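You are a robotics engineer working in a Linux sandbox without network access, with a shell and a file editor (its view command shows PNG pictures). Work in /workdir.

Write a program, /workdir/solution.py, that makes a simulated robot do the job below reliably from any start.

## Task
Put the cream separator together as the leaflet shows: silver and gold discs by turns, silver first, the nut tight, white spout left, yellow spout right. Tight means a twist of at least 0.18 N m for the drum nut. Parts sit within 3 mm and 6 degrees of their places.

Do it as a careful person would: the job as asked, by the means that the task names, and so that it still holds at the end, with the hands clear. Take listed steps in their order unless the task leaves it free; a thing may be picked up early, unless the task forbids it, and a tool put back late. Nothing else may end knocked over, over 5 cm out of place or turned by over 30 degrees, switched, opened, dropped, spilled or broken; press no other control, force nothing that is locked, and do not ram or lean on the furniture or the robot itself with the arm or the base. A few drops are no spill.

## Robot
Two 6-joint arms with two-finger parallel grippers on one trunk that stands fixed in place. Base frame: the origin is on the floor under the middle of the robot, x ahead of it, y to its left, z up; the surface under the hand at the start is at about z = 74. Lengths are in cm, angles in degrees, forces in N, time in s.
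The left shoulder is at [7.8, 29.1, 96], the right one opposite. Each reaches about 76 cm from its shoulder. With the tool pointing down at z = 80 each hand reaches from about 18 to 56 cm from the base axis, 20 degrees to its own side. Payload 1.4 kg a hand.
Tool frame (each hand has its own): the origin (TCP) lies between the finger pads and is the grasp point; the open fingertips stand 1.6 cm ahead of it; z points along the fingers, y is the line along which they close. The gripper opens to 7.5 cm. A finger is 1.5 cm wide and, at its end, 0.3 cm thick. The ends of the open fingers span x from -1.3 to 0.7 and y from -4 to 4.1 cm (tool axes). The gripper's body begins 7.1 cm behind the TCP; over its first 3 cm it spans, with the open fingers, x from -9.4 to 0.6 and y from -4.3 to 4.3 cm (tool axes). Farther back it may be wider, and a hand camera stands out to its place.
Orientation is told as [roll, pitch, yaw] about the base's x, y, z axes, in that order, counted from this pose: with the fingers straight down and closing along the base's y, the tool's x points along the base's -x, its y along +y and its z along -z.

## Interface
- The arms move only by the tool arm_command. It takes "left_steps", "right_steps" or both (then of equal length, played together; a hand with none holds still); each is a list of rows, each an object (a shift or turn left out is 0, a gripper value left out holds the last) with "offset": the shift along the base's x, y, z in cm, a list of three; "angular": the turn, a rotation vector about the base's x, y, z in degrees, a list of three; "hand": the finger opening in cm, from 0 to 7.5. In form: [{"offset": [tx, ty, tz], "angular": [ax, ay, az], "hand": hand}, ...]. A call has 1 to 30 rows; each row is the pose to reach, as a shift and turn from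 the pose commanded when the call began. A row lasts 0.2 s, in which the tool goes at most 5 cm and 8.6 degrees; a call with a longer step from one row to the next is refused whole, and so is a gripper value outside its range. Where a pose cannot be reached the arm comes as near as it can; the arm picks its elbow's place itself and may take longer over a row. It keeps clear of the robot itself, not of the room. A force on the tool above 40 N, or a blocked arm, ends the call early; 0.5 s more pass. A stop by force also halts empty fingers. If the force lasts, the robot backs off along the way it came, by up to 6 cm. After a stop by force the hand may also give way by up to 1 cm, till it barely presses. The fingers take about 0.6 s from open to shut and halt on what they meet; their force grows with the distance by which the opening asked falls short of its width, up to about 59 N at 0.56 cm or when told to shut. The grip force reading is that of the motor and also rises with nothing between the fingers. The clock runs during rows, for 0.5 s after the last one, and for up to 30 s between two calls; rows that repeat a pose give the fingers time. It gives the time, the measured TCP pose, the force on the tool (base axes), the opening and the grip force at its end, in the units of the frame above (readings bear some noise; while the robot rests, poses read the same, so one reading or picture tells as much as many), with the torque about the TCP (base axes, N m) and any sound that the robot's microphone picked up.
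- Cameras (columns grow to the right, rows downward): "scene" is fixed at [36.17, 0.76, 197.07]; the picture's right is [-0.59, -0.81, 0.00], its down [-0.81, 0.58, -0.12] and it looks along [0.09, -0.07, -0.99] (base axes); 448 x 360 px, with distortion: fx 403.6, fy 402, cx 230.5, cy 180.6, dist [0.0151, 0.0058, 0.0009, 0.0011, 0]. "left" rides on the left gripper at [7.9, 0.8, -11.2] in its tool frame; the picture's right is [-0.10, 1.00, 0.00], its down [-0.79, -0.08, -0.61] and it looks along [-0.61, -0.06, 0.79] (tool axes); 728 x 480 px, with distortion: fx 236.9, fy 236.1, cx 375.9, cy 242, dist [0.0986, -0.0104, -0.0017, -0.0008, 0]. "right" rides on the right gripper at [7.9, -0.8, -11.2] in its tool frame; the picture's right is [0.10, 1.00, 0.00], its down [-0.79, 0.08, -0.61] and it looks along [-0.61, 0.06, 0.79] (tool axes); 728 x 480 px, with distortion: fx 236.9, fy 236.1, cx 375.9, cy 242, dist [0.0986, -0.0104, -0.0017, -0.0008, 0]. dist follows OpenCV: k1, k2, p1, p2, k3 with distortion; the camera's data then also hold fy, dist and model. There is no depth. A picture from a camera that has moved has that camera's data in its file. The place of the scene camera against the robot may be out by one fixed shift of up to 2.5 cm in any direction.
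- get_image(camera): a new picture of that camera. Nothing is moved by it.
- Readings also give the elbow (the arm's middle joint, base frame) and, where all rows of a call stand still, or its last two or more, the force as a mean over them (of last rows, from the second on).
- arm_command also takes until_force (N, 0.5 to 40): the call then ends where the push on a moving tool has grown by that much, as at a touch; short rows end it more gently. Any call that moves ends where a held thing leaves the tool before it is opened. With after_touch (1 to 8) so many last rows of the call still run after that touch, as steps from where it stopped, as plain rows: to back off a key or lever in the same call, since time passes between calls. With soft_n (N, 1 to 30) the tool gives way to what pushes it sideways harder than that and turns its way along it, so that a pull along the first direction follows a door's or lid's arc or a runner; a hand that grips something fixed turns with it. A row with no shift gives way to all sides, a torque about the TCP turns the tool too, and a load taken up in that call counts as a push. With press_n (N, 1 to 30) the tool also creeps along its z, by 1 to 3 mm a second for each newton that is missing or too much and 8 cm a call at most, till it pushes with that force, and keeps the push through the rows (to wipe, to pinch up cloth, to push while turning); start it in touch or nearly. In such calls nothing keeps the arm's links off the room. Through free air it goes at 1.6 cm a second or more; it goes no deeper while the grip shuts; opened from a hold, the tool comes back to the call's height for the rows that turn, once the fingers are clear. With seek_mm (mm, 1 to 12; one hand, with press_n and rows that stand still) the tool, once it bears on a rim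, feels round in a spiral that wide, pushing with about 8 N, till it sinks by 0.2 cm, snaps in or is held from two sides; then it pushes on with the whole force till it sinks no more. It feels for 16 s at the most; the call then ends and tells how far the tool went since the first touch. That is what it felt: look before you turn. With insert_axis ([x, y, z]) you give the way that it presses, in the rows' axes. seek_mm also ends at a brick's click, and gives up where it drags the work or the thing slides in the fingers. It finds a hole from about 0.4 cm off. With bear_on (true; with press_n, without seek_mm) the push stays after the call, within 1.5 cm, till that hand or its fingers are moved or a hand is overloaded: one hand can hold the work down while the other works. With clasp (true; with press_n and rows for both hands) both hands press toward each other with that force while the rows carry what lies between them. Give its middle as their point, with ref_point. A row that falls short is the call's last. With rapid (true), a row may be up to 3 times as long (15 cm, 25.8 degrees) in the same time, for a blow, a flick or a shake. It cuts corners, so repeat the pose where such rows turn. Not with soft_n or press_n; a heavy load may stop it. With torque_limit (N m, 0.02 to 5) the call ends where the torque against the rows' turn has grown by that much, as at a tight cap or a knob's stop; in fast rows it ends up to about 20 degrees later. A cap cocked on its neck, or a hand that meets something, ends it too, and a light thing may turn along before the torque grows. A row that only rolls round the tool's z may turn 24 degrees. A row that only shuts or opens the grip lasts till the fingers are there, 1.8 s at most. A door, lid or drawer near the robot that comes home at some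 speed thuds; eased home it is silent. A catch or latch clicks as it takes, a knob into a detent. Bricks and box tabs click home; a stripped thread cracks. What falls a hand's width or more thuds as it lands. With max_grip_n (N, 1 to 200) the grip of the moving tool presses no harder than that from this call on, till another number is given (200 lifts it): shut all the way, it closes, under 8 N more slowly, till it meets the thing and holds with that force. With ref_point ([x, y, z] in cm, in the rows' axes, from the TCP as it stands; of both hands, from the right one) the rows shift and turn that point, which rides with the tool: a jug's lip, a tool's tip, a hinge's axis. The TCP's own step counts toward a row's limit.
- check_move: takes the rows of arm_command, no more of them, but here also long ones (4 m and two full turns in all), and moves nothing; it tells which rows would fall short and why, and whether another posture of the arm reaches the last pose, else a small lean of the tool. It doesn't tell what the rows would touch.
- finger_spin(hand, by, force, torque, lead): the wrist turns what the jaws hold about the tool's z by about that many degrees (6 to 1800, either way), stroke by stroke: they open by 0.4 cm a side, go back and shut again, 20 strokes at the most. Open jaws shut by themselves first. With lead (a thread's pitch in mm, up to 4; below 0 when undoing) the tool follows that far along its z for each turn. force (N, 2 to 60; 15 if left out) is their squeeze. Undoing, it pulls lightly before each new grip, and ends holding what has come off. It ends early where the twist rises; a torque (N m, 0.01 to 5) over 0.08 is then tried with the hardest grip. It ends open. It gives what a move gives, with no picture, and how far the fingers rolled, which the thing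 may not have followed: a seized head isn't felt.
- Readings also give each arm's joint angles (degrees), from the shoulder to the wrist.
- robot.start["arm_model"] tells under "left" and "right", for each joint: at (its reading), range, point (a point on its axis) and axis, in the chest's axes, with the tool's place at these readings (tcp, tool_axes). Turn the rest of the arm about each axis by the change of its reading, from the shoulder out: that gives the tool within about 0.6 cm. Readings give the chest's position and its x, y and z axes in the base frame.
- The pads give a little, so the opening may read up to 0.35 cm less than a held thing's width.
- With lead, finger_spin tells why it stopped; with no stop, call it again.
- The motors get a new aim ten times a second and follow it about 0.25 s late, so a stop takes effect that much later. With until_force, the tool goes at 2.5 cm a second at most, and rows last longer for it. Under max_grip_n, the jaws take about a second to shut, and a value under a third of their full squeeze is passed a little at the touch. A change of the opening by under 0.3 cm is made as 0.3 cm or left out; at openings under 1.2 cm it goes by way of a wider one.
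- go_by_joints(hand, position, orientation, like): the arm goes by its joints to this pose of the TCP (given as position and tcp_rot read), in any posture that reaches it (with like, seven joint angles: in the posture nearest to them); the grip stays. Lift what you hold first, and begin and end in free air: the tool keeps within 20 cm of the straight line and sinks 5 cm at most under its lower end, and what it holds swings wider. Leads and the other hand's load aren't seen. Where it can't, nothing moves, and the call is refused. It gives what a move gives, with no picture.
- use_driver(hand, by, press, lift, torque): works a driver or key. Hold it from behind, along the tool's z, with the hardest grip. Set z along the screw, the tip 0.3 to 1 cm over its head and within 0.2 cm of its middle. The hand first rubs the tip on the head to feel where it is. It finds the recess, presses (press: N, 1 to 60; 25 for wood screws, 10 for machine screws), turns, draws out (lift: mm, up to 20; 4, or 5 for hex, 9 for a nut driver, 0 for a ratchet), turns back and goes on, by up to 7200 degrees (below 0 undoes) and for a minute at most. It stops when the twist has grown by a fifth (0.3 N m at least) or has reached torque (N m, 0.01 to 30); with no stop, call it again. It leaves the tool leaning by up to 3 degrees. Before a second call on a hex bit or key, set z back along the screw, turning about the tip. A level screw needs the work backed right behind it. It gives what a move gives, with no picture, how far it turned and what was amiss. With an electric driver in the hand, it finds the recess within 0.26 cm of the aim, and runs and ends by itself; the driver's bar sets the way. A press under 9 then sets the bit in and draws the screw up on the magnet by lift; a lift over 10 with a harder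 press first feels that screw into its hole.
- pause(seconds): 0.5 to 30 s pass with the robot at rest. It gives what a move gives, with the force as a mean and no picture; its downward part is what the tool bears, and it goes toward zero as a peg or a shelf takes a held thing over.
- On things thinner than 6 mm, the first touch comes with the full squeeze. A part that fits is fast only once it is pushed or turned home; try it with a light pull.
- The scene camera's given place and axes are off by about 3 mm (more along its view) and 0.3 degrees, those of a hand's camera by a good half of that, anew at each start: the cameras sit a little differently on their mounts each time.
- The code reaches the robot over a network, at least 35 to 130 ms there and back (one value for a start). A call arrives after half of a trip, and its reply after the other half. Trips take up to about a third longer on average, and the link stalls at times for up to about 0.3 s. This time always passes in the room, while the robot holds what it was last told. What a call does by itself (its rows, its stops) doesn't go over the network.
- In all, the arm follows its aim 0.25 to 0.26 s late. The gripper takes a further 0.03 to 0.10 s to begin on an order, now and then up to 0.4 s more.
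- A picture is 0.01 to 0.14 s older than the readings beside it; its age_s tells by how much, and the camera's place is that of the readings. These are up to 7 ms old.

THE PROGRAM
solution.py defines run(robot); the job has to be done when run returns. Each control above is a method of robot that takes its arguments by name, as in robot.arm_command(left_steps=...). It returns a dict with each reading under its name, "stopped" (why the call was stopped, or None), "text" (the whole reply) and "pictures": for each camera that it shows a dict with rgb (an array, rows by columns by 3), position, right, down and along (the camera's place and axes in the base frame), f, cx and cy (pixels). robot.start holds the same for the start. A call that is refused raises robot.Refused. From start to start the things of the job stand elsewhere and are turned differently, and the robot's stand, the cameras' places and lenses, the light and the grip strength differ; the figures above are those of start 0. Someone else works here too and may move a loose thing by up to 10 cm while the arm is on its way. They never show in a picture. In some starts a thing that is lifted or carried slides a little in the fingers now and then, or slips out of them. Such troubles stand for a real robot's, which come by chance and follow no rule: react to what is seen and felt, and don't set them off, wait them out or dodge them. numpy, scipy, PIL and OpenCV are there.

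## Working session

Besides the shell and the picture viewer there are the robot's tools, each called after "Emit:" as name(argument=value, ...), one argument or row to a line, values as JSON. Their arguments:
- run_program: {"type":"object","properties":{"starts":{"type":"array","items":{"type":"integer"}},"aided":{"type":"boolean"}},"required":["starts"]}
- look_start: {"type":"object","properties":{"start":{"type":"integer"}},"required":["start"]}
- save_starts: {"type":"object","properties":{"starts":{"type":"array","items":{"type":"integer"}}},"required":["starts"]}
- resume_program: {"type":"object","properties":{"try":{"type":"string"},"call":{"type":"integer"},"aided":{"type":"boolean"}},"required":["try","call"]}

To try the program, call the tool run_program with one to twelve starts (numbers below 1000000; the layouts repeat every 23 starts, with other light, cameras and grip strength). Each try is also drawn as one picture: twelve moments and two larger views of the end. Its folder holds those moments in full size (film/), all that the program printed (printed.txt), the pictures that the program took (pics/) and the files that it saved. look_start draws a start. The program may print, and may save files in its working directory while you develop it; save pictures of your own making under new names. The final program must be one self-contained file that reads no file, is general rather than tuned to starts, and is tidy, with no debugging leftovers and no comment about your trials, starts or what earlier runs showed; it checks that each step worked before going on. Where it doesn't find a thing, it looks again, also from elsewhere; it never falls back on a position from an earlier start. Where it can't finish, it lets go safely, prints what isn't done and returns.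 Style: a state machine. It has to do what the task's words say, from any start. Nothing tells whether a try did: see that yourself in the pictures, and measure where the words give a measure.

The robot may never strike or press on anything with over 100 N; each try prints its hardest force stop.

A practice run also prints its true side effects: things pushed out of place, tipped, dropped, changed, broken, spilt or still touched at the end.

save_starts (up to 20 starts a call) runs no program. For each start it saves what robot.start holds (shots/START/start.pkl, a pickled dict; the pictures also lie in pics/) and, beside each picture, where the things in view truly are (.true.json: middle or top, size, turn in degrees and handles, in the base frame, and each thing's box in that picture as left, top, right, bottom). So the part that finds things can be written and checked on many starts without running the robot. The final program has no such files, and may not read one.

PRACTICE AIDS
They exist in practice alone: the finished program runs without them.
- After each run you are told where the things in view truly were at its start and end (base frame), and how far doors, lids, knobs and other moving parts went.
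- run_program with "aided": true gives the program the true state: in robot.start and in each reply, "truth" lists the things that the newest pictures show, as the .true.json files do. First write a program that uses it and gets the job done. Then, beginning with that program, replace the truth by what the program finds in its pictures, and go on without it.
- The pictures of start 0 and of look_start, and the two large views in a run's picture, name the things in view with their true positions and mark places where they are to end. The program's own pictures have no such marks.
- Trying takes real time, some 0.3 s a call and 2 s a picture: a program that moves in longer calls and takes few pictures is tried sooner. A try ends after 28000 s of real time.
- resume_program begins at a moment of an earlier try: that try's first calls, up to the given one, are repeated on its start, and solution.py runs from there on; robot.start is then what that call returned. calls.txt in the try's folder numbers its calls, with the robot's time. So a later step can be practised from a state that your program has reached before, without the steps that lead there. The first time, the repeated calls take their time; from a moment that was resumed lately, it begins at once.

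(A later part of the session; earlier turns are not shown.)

View /workdir/tmp/a.png

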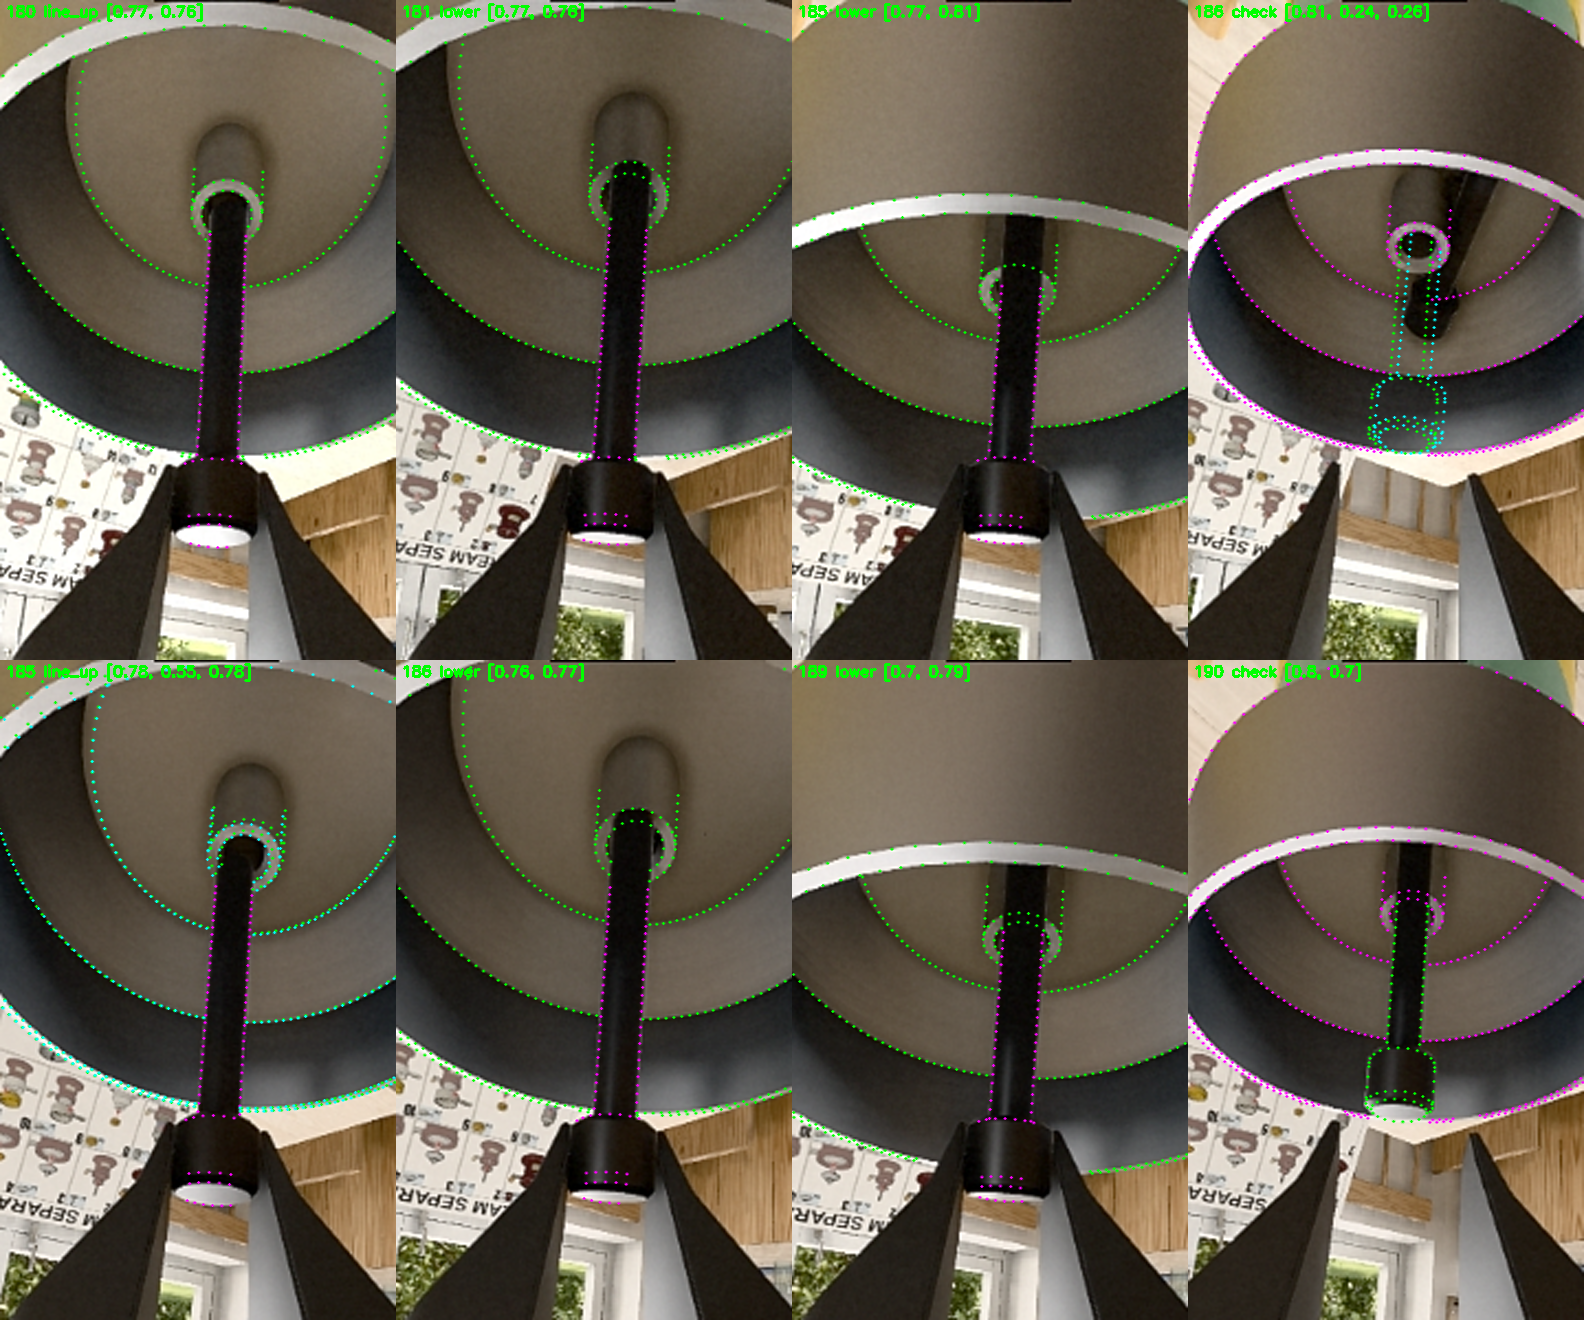

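```bash
cd /workdir; ls; wc -l src/*.py dev/*.py; cat dev/mk.sh; cat src/00_head.py src/10_vision.py
```

```text
__pycache__
dev
old
pics
runs
shots
solution.py
src
start0
tmp
   109 src/00_head.py
   362 src/10_vision.py
   106 src/20_parts.py
   249 src/30_arm.py
   216 src/40_survey.py
   225 src/50_plan.py
   653 src/60_job.py
   133 dev/ba.py
    56 dev/ba2.py
    32 dev/bot2.py
    21 dev/crop.py
    12 dev/e1.py
    20 dev/e2.py
    18 dev/e3.py
    17 dev/e4.py
    23 dev/e5.py
    37 dev/explib.py
    33 dev/kin.py
   118 dev/lib.py
    16 dev/mont.py
    16 dev/pic.py
    74 dev/rec.py
    14 dev/s1.py
  2560 total
#!/bin/bash
# mk.sh 'python lines'
cat /workdir/src/*.py /workdir/dev/rec.py > /workdir/solution.py; echo "$1" >> /workdir/solution.py; python3 -m py_compile /workdir/solution.py
"""Assembles the cream separator: a state machine over look, pick, place and check steps."""
import copy
import itertools
from collections import Counter, namedtuple
from functools import cached_property

import cv2
import numpy as np
from scipy.ndimage import map_coordinates
from scipy.spatial.transform import Rotation

UP = np.array([0.0, 0.0, 1.0])
TOOL_DOWN = np.diag([-1.0, 1.0, -1.0])


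class Trouble(Exception):
    """A step did not go as planned."""


# ---------------------------------------------------------------- geometry

def unit(v):
    return v / np.linalg.norm(v, axis=-1, keepdims=True)


def cross(a, b):
    return np.array([a[1] * b[2] - a[2] * b[1], a[2] * b[0] - a[0] * b[2], a[0] * b[1] - a[1] * b[0]])


def turn(w):
    """Rotation matrix of a rotation vector (radians)."""
    return cv2.Rodrigues(np.asarray(w, float))[0]


def turn_vector(R):
    return Rotation.from_matrix(R).as_rotvec()


def squared_up(axes):
    """The rotation matrix whose columns come nearest to three axes."""
    u, _, v = np.linalg.svd(np.array(axes, float).T)
    return u @ v


def spin(degrees):
    return turn(UP * np.radians(degrees))


def turn_onto(a, b):
    """The shortest rotation that takes direction a to direction b."""
    w = cross(a, b)
    s = np.linalg.norm(w)
    return np.eye(3) if s < 1e-9 else turn(w / s * np.arctan2(s, a @ b))


def heading(v):
    return np.degrees(np.arctan2(v[1], v[0]))


def level(degrees):
    return np.array([np.cos(np.radians(degrees)), np.sin(np.radians(degrees)), 0.0])


def wrap(degrees, period=360.0):
    return (degrees + period / 2) % period - period / 2


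def angle_between(a, b):
    return np.degrees(np.arctan2(np.linalg.norm(cross(a, b)), a @ b))


def tool_axes(azimuth, tilt, roll=0.0):
    """The tool leaning from straight down toward an azimuth, then rolled about the fingers."""
    return Rotation.from_euler("zyz", [roll, -tilt, azimuth], degrees=True).as_matrix() @ TOOL_DOWN


class Pose:
    """A rigid placement: position p and rotation R."""

    def __init__(self, p=(0, 0, 0), R=None):
        self.p = np.array(p, float)
        self.R = np.eye(3) if R is None else np.array(R, float)

    def __mul__(self, other):
        return Pose(self.p + self.R @ other.p, self.R @ other.R)

    def __call__(self, points):
        return np.asarray(points, float) @ self.R.T + self.p

    def inverse(self):
        return Pose(-self.R.T @ self.p, self.R.T)

    def shifted(self, d):
        return Pose(self.p + np.asarray(d, float), self.R)

    def turned(self, R, about):
        return Pose(about + R @ (self.p - about), R @ self.R)

    def toward(self, other, share):
        w = turn_vector(other.R @ self.R.T)
        return Pose(self.p + share * (other.p - self.p), turn(share * w) @ self.R)

    @property
    def axis(self):
        return self.R[:, 2]

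    @property
    def yaw(self):
        return heading(self.R[:, 0])


# ---------------------------------------------------------------- pictures and edge fitting

# Outline of the left hand in its own picture, shut and wide open; the right hand is its mirror image.
FINGER_OUTLINES = np.array([
    [[[375, 209], [380, 225], [385, 330], [313, 330], [317, 300], [365, 238]],
     [[314, 214], [320, 228], [319, 360], [207, 328], [215, 313], [288, 243]]],
    [[[378, 209], [372, 222], [372, 330], [445, 330], [432, 287], [388, 237]],
     [[441, 203], [438, 215], [449, 330], [577, 330], [540, 292], [470, 238]]]], float)
PALM_OUTLINE = np.array([[205, 318], [585, 305], [585, 480], [205, 480]], float)


class View:
    """One picture with its lens and the pose of its camera (x right, y down, z along)."""

    def __init__(self, picture, hand=None, opening=None):
        self.rgb = np.ascontiguousarray(picture["rgb"])
        self.focal = np.array([picture["f"], picture.get("fy", picture["f"])], float)
        self.centre = np.array([picture["cx"], picture["cy"]], float)
        self.dist = np.array(picture.get("dist", np.zeros(5)), float)
        self.pose = Pose(picture["position"], squared_up([picture["right"], picture["down"], picture["along"]]))
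        self.size = np.array(self.rgb.shape[1::-1])
        self.white = max(float(np.percentile(self.rgb[::4, ::4, 1], 90)), 100.0)
        r, g, b = cv2.split(cv2.GaussianBlur(self.rgb.astype(np.float32), (0, 0), 0.5) / self.white)
        self.tone = cv2.merge([(r + g + b) / 3, 0.9 * (r - g), 0.7 * ((r + g) / 2 - b)])
        self.free = np.ones(self.rgb.shape[:2], np.uint8)
        if hand:
            for outline in [f[0] + opening / 7.5 * (f[1] - f[0]) for f in FINGER_OUTLINES] + [PALM_OUTLINE]:
                outline = outline if hand == "left" else outline * [-1, 1] + [2 * self.centre[0], 0]
                cv2.fillPoly(self.free, [np.round(outline).astype(np.int32)], 0)
            self.free = cv2.erode(self.free, np.ones((9, 9), np.uint8))
        self.free[:3], self.free[-3:], self.free[:, :3], self.free[:, -3:] = 0, 0, 0, 0
        self.likenesses = {}

    @cached_property
    def hues(self):
        """Logarithms of red to green, of blue to green and of the brightness."""
        r, g, b = cv2.split(cv2.GaussianBlur(self.rgb.astype(np.float32), (0, 0), 1.0) + 4)
        return np.log(r / g), np.log(b / g), np.log((r + g + b) / 3 / self.white)

    @cached_property
    def grain(self):
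        """At each pixel, the doubled direction of the edge there; its length tells how clear the edge is."""
        gx, gy = (cv2.Sobel(self.tone, cv2.CV_32F, *d, scale=1.5 / 8) for d in ((1, 0), (0, 1)))
        xx, xy, yy = (gx * gx).sum(2), (gx * gy).sum(2), (gy * gy).sum(2)
        energy = xx + yy + (0.07 * (self.tone[..., 0] + 0.2)) ** 2
        return cv2.GaussianBlur(np.dstack([xx - yy, 2 * xy]) / energy[..., None], (0, 0), 0.8)

    def likeness(self, colour):
        """How well each pixel keeps within a colour's three ranges of hues, from 0 to 1."""
        if colour not in self.likenesses:
            out = 1.0
            for hue, (low, high), soft in zip(self.hues, colour, (0.08, 0.12, 0.3)):
                out = out * np.clip(0.5 + np.minimum(hue - low, high - hue) / (2 * soft), 0, 1)
            self.likenesses[colour] = out.astype(np.float32)
        return self.likenesses[colour]

    def project(self, points):
        """Pixels of points in the base frame; what lies outside the lens's field gets a far pixel."""
        c = (points - self.pose.p) @ self.pose.R
        depth = np.maximum(c[..., 2], 1e-3)
        x, y = c[..., 0] / depth, c[..., 1] / depth
        r2 = np.minimum(x * x + y * y, 4.0)
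        k1, k2, p1, p2, k3 = self.dist
        k = 1 + r2 * (k1 + r2 * (k2 + r2 * k3))
        uv = np.stack([x * k + 2 * p1 * x * y + p2 * (r2 + 2 * x * x),
                       y * k + 2 * p2 * x * y + p1 * (r2 + 2 * y * y)], -1)
        return np.where(r2[..., None] < 4.0, uv * self.focal + self.centre, -1e3)

    def sees(self, pixels):
        i = np.clip(np.round(pixels).astype(int), 0, self.size - 1)
        return self.free[i[..., 1], i[..., 0]] > 0

    def pixel_size(self, point):
        """About how many centimetres a pixel spans at that point."""
        return max((point - self.pose.p) @ self.pose.axis, 4.0) / self.focal[0]

    @staticmethod
    def lookup(image, pixels):
        """Bilinear values of an image at an array of pixels of any shape."""
        flat = pixels.reshape(-1, 2)
        padded = np.zeros((len(flat) // 512 * 512 + 512, 2), np.float32)
        padded[:len(flat)] = flat
        out = cv2.remap(image, padded.reshape(-1, 512, 2), None, cv2.INTER_LINEAR, borderMode=cv2.BORDER_REPLICATE)
        return out.reshape(len(padded), -1)[:len(flat)].reshape(pixels.shape[:-1] + image.shape[2:])

    def share(self, colour, points):
        """The mean likeness to a colour over the last axis of some points, and the part of them in sight."""
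        pixels = self.project(points)
        seen = self.sees(pixels)
        return (self.lookup(self.likeness(colour), pixels) * seen).sum(-1) / (seen.sum(-1) + 1e-6), seen.mean(-1)

    def edge_peaks(self, pixels, normals, reach):
        """For each point: the offsets of the edges along its normal, and how telling each is (0 to 1)."""
        s = np.arange(-reach - 1.5, reach + 1.6, 0.5)
        line = pixels[:, None] + s[:, None] * normals[:, None]
        side = 1.2 * normals[:, None, ::-1] * [1, -1]
        tone = sum(self.lookup(self.tone, line + k * side) for k in (-1, 0, 1)) / 3
        step = np.linalg.norm(tone[:, 3:] - tone[:, :-3], axis=2)
        clear = self.sees(line)
        a, b, c = step[:, :-2], step[:, 1:-1], step[:, 2:]
        peak = (b > a) & (b >= c) & clear[:, 4:-1] & clear[:, 1:-4]
        offsets = (s[4:-1] + s[1:-4]) / 2 + 0.25 * (a - c) / np.minimum(a - 2 * b + c, -1e-6) * peak
        faint = 0.06 * ((tone[:, 4:-1, 0] + tone[:, 1:-4, 0]) / 2 + 0.2)
        return offsets, peak * b * b / (b * b + faint * faint)

    def edge_score(self, points, tangents, weights):
        """How well edges through the points, along the tangents, fit the picture; sums over the last axis."""
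        pixels = self.project(points)
        t = self.project(points + 0.02 * tangents) - pixels
        t /= np.linalg.norm(t, axis=-1, keepdims=True) + 1e-9
        facing = np.stack([t[..., 1] ** 2 - t[..., 0] ** 2, -2 * t[..., 0] * t[..., 1]], -1)
        weights = weights * self.sees(pixels)
        return (weights * (self.lookup(self.grain, pixels) * facing).sum(-1)).sum(-1), weights.sum(-1)


class Shape:
    """A body of revolution, by a closed profile of (radius, height, weight of the edge at that corner).

    Lines (start, end, weight) and rods (start, end, radius, weight) are what tells its turn about its axis."""

    def __init__(self, profile, colour=None, lines=(), rods=(), period=360.0):
        self.profile = np.array(profile, float)
        self.colour, self.period = colour, period
        self.lines = [(np.array(a, float), np.array(b, float), w) for a, b, w in lines]
        self.rods = [(np.array(a, float), np.array(b, float), r, w) for a, b, r, w in rods]
        self.radius, self.height = self.profile[:, :2].max(0)
        self.middle = UP * self.height / 2
        self.extent = max([np.hypot(self.radius, self.height / 2)] + [np.linalg.norm(b - self.middle) + r for _, b, r, _ in self.rods])

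    def skin(self, count):
        """Points spread evenly over the surface."""
        corners = self.profile[:, :2]
        areas = np.linalg.norm(np.diff(corners, axis=0), axis=1) * (corners[1:, 0] + corners[:-1, 0])
        edges = np.r_[0, np.cumsum(areas)] / areas.sum()
        r, z = (np.interp((np.arange(count) + 0.5) / count, edges, c) for c in corners.T)
        a = 2.39996 * np.arange(count)
        return np.c_[r * np.cos(a), r * np.sin(a), z]

    @cached_property
    def balls(self):
        """Centres and radii of small balls that stand for the body when it is carried."""
        out = [np.c_[self.skin(160), np.zeros(160)]]
        out += [np.c_[np.linspace(a, b, 6), np.full(6, r)] for a, b, r, _ in self.rods]
        return np.vstack(out)

    @cached_property
    def distance_map(self):
        solid = np.zeros((int(20 * (self.height + 4)), int(20 * (self.radius + 2))), np.uint8)
        cv2.fillPoly(solid, [np.round(20 * (self.profile[:, :2] + [0, 2])).astype(np.int32)], 1)
        return (cv2.distanceTransform(1 - solid, cv2.DIST_L2, 5) - cv2.distanceTransform(solid, cv2.DIST_L2, 5)) / 20

    def distance(self, points):
        """Signed distance of points in the body's frame from its surface."""
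        place = np.stack([np.hypot(points[..., 0], points[..., 1]), points[..., 2] + 2], -1)
        inside = np.clip(place, 0, [self.radius + 1.9, self.height + 3.9])
        out = View.lookup(self.distance_map, 20 * inside) + 0.8 * np.linalg.norm(place - inside, axis=-1)
        for a, b, r, _ in self.rods:
            u = np.clip((points - a) @ (b - a) / ((b - a) @ (b - a)), 0, 1)
            out = np.minimum(out, np.linalg.norm(points - a - u[..., None] * (b - a), axis=-1) - r)
        return out

    def hides(self, eye, points):
        """Which points lie behind the body as seen from the eye (all in the body's frame)."""
        (r0, z0), (r1, z1) = self.profile[:, :2].T, np.roll(self.profile[:, :2], -1, 0).T
        z1 = np.where(abs(z1 - z0) < 1e-3, z0 + 1e-3, z1)
        d = unit(eye - points)
        slope = (r1 - r0) / (z1 - z0)
        r = r0 + slope * (points[:, 2:] - z0)
        dr = slope * d[:, 2:]
        a = (d[:, :2] ** 2).sum(1)[:, None] - dr * dr
        b = (d[:, :2] * points[:, :2]).sum(1)[:, None] - r * dr
        c = (points[:, :2] ** 2).sum(1)[:, None] - r * r
        det = b * b - a * c
        root = np.sqrt(np.maximum(det, 0))
        far = np.linalg.norm(eye - points, axis=1)[:, None]
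        hidden = np.zeros(len(points), bool)
        for sign in (-1, 1):
            t = (-b + sign * root) / np.where(abs(a) < 1e-9, 1e-9, a)
            u = (points[:, 2:] + t * d[:, 2:] - z0) / (z1 - z0)
            hidden |= ((det > 0) & (t > 0.08) & (t < far) & (u >= 0) & (u <= 1)).any(1)
        return hidden

    @staticmethod
    def stroke(a, b, weight, spacing, place=-1.0):
        n = int(np.clip(np.linalg.norm(b - a) / spacing, 2, 40))
        u = (np.arange(n)[:, None] + 0.5) / n
        return np.c_[a + u * (b - a), np.tile(np.r_[unit(b - a), weight], (n, 1)), place + u]

    def round_edges(self, eye, spacing):
        found = []
        far, bearing = np.hypot(eye[0], eye[1]), np.arctan2(eye[1], eye[0])
        for i, (r, z, weight) in enumerate(self.profile):
            if weight > 0:
                n = int(np.clip(2 * np.pi * r / spacing, 12, 140))
                a = bearing + (np.arange(n) + 0.5) * 2 * np.pi / n
                c, s, one = np.cos(a), np.sin(a), np.ones(n)
                found.append(np.c_[r * c, r * s, z * one, -s, c, 0 * one, weight * one, i * one])
            r1, z1 = self.profile[(i + 1) % len(self.profile), :2]
            grazing = (r - (r1 - r) / (z1 - z) * (z - eye[2])) / (far + 1e-6) if z1 - z > 0.35 else 1.0
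            if abs(grazing) < 0.97:
                for a in np.degrees(bearing + np.array([-1, 1]) * np.arccos(grazing)):
                    found.append(self.stroke(r * level(a) + z * UP, r1 * level(a) + z1 * UP, 1.0, spacing, i))
        return found

    def straight_edges(self, eye, spacing):
        found = [self.stroke(a, b, weight, spacing) for a, b, weight in self.lines]
        for a, b, r, weight in self.rods:
            side = r * unit(np.cross(b - a, eye - a))
            found += [self.stroke(a + k * side, b + k * side, weight, spacing) for k in (-1, 1) if weight]
        return found

    def outline(self, eye, spacing, round_edges=True, straight_edges=False):
        """Points, tangents, weights and profile places of the edges that show from the eye."""
        found = np.vstack([np.zeros((0, 8))] + (self.round_edges(eye, spacing) if round_edges else [])
                          + (self.straight_edges(eye, spacing) if straight_edges else []))
        found = found[~self.hides(eye, found[:, :3] + 0.01 * unit(found[:, :3] * [1, 1, 0] + 1e-9))]
        return found[:, :3], found[:, 3:6], found[:, 6], found[:, 7]


class Trace:
    """A body's expected edges in one view, and the picture's edges near them."""

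    def __init__(self, view, shape, pose, reach, hiders=(), turned=False):
        spacing = 4.0 * view.pixel_size(pose(shape.middle))
        local, tangents, weights, places = shape.outline(pose.inverse()(view.pose.p), spacing, True, turned)
        points = pose(local)
        pixels = view.project(points)
        along = view.project(pose(local + 0.02 * tangents)) - pixels
        keep = view.sees(pixels) & (np.linalg.norm(along, axis=1) > 0.016 / spacing)
        for other, other_pose in hiders:
            back = other_pose.inverse()
            keep[keep] = ~other.hides(back(view.pose.p), back(points[keep]))
        self.shown = weights[keep].sum() / (weights.sum() + 1e-9)
        self.points, self.pixels, self.weights, self.places = points[keep], pixels[keep], weights[keep], places[keep]
        normals = unit(along[keep])[:, ::-1] * [1, -1]
        moved = view.project(self.points[:, None] + 0.01 * np.eye(3)) - self.pixels[:, None]
        self.slope = np.einsum("nij,nj->ni", moved, normals) / 0.01
        self.offsets, self.telling = view.edge_peaks(self.pixels, normals, reach)

    def jacobian(self, about):
        """Pixels along each normal per shift of the body and per turn of it about a point."""
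        return np.c_[self.slope, np.cross(self.points - about, self.slope)]

    def pull(self, shift, blur):
        """Where the nearby edges draw each point, and how firmly."""
        w = self.telling * np.exp(-0.5 * ((self.offsets - shift[:, None]) / blur) ** 2)
        total = w.sum(1)
        return (w * self.offsets).sum(1) / (total + 1e-9), self.weights * total / (total + 0.25)

    def hits(self):
        """The weight of the expected edges that the picture shows."""
        return float(self.weights @ (self.telling * np.exp(-0.5 * (self.offsets / 0.8) ** 2)).max(1, initial=0))


def spread(across, up, lean, turn_=0.1):
    """Covariance of a pose from how far it may be off: level and upright (cm), lean and turn (degrees)."""
    return np.diag(np.r_[across, across, up, np.radians([lean, lean, turn_])] ** 2)


WIDE_BLURS = (8, 5, 3.5, 2.5, 1.8, 1.3, 0.9, 0.8)


class Fit:
    """A rigid group of bodies [(shape, pose in the group)], moved from a guess onto a picture's edges."""

    def __init__(self, view, group, guess, doubt, hiders=(), turned=False, blurs=(2.0, 1.3, 0.9, 0.8), expected=None):
        self.view, self.group, self.hiders, self.turned, self.pose = view, group, list(hiders), turned, guess
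        expected = expected or guess
        prior = np.linalg.inv(doubt)
        for blur in blurs:
            traces = self.trace(2.5 * blur + 0.5)
            slopes = [t.jacobian(self.pose.p) for t in traces]
            off = np.r_[self.pose.p - expected.p, turn_vector(self.pose.R @ expected.R.T)]
            trust = 1 / blur ** 2 / (1 + sum(t.weights.sum() for t in traces) / 150)
            step = np.zeros(6)
            for _ in range(4):
                self.information, pull = np.zeros((6, 6)), -prior @ off
                for t, J in zip(traces, slopes):
                    aim, w = t.pull(J @ step, blur)
                    self.information += trust * J.T @ (J * w[:, None])
                    pull += trust * J.T @ (w * aim)
                step = np.linalg.solve(self.information + prior, pull)
            self.pose = Pose(self.pose.p + step[:3], turn(step[3:]) @ self.pose.R)
        self.doubt = np.linalg.inv(self.information + prior)
        self.traces = self.trace(2.0)
        self.weight = sum(t.weights.sum() for t in self.traces)
        self.match = sum(t.hits() for t in self.traces) / (self.weight + 5.0)
        self.shown = self.traces[0].shown

    def trace(self, reach):
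        bodies = [(shape, self.pose * place) for shape, place in self.group]
        return [Trace(self.view, *body, reach, self.hiders + [b for b in bodies if b is not body], self.turned)
                for body in bodies]


def align(view, shape, pose, reach, depth, hiders=()):
    """The pose shifted across the line of sight and along it to where the edges fit best, and that score."""
    sight = unit(pose(shape.middle) - view.pose.p)
    size = view.pixel_size(pose(shape.middle))
    across = unit(np.cross(sight, view.pose.R[:, 1]))
    s = np.arange(-np.ceil(reach / size / 1.3), np.ceil(reach / size / 1.3) + 1) * size * 1.3
    shifts = (s[:, None, None] * across + s[None, :, None] * np.cross(sight, across)).reshape(-1, 3)
    shifts = shifts[np.linalg.norm(shifts, axis=1) < reach + size]
    stride = 1.5 * size * np.linalg.norm(pose.p - view.pose.p) / max(shape.radius, shape.height / 2)
    spacing = max(5 * size, 0.12 * shape.radius)
    local, tangents, weights, _ = shape.outline(pose.inverse()(view.pose.p), spacing)
    points, keep = pose(local), np.ones(len(local), bool)
    for other, other_pose in hiders:
        keep &= ~other.hides(other_pose.inverse()(view.pose.p), other_pose.inverse()(points))
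    points, tangents, weights = points[keep], tangents[keep] @ pose.R.T, weights[keep]
    t = view.project(points + 0.02 * tangents) - view.project(points)
    t /= np.linalg.norm(t, axis=1, keepdims=True) + 1e-9
    facing = np.c_[t[:, 1] ** 2 - t[:, 0] ** 2, -2 * t[:, 0] * t[:, 1]]
    best = (-1.0, np.zeros(3))
    for along in stride * np.arange(-np.round(depth / stride), np.round(depth / stride) + 1):
        moves = shifts + along * sight
        pixels = view.project(points + moves[:, None])
        w = weights * view.sees(pixels)
        score = (w * (view.lookup(view.grain, pixels) * facing).sum(2)).sum(1) / (w.sum(1) + 0.2 * weights.sum() + 1)
        best = max(best, (score.max(), moves[score.argmax()]), key=lambda b: b[0])
    return pose.shifted(best[1]), best[0]


def turn_scores(view, shape, pose, turns, hiders=()):
    """Evidence in one picture for each of some turns (degrees) of a body about its own axis."""
    scores = []
    for angle in turns:
        turned = pose * Pose(R=spin(angle))
        local, tangents, weights, _ = shape.outline(turned.inverse()(view.pose.p), 0.3, False, True)
        points = turned(local)
        for other, other_pose in hiders:
            weights = weights * ~other.hides(other_pose.inverse()(view.pose.p), other_pose.inverse()(points))
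        total, weight = view.edge_score(points, tangents @ turned.R.T, weights)
        scores.append(total - 0.15 * weight)
    return np.array(scores)


def colour_peaks(view, shape, rest, area, count):
    """The places in an area (x and y limits) where a body resting as given would best cover its colour."""
    step = float(np.clip(0.2 * shape.radius, 0.4, 0.9))
    x, y = np.meshgrid(np.arange(*area[0], step), np.arange(*area[1], step))
    places = np.stack([x, y, 0 * x], -1)
    middles = places + rest(shape.middle)
    near = view.sees(view.project(middles)) & (np.linalg.norm(middles - view.pose.p, axis=2) < 32 + 4 * shape.radius)
    score = np.zeros(x.shape, np.float32)
    score[near], seen = view.share(shape.colour, places[near][:, None] + rest(0.9 * (shape.skin(36) - shape.middle) + shape.middle))
    near[near] = (score[near] > 0.3) & (seen > 0.55)
    score[~near] = 0
    skin = rest(shape.skin(36)) - rest(shape.middle)
    sight = unit(middles[near] - view.pose.p)[:, None]
    flat = skin - (skin * sight).sum(2, keepdims=True) * sight
    across = unit(np.cross(sight, UP))
    a = np.radians(np.arange(0, 360, 30))[:, None]
    ways = np.cos(a) * across + np.sin(a) * np.cross(sight, across)
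    halo = ways * (np.einsum("nkj,nmj->nkm", ways, flat).max(2, keepdims=True) * 1.1 + 0.6)
    score[near] -= 0.6 * view.share(shape.colour, middles[near][:, None] + halo)[0]
    window = np.ones((2 * int(0.8 * shape.radius / step) + 1,) * 2, np.uint8)
    score += 1e-5 * np.random.default_rng(0).random(score.shape).astype(np.float32)
    peaks = np.argwhere((score == cv2.dilate(score, window)) & (score > 0.2))
    return [rest.shifted(places[i, j]) for i, j in sorted(peaks, key=lambda p: -score[p[0], p[1]])[:count]]
```

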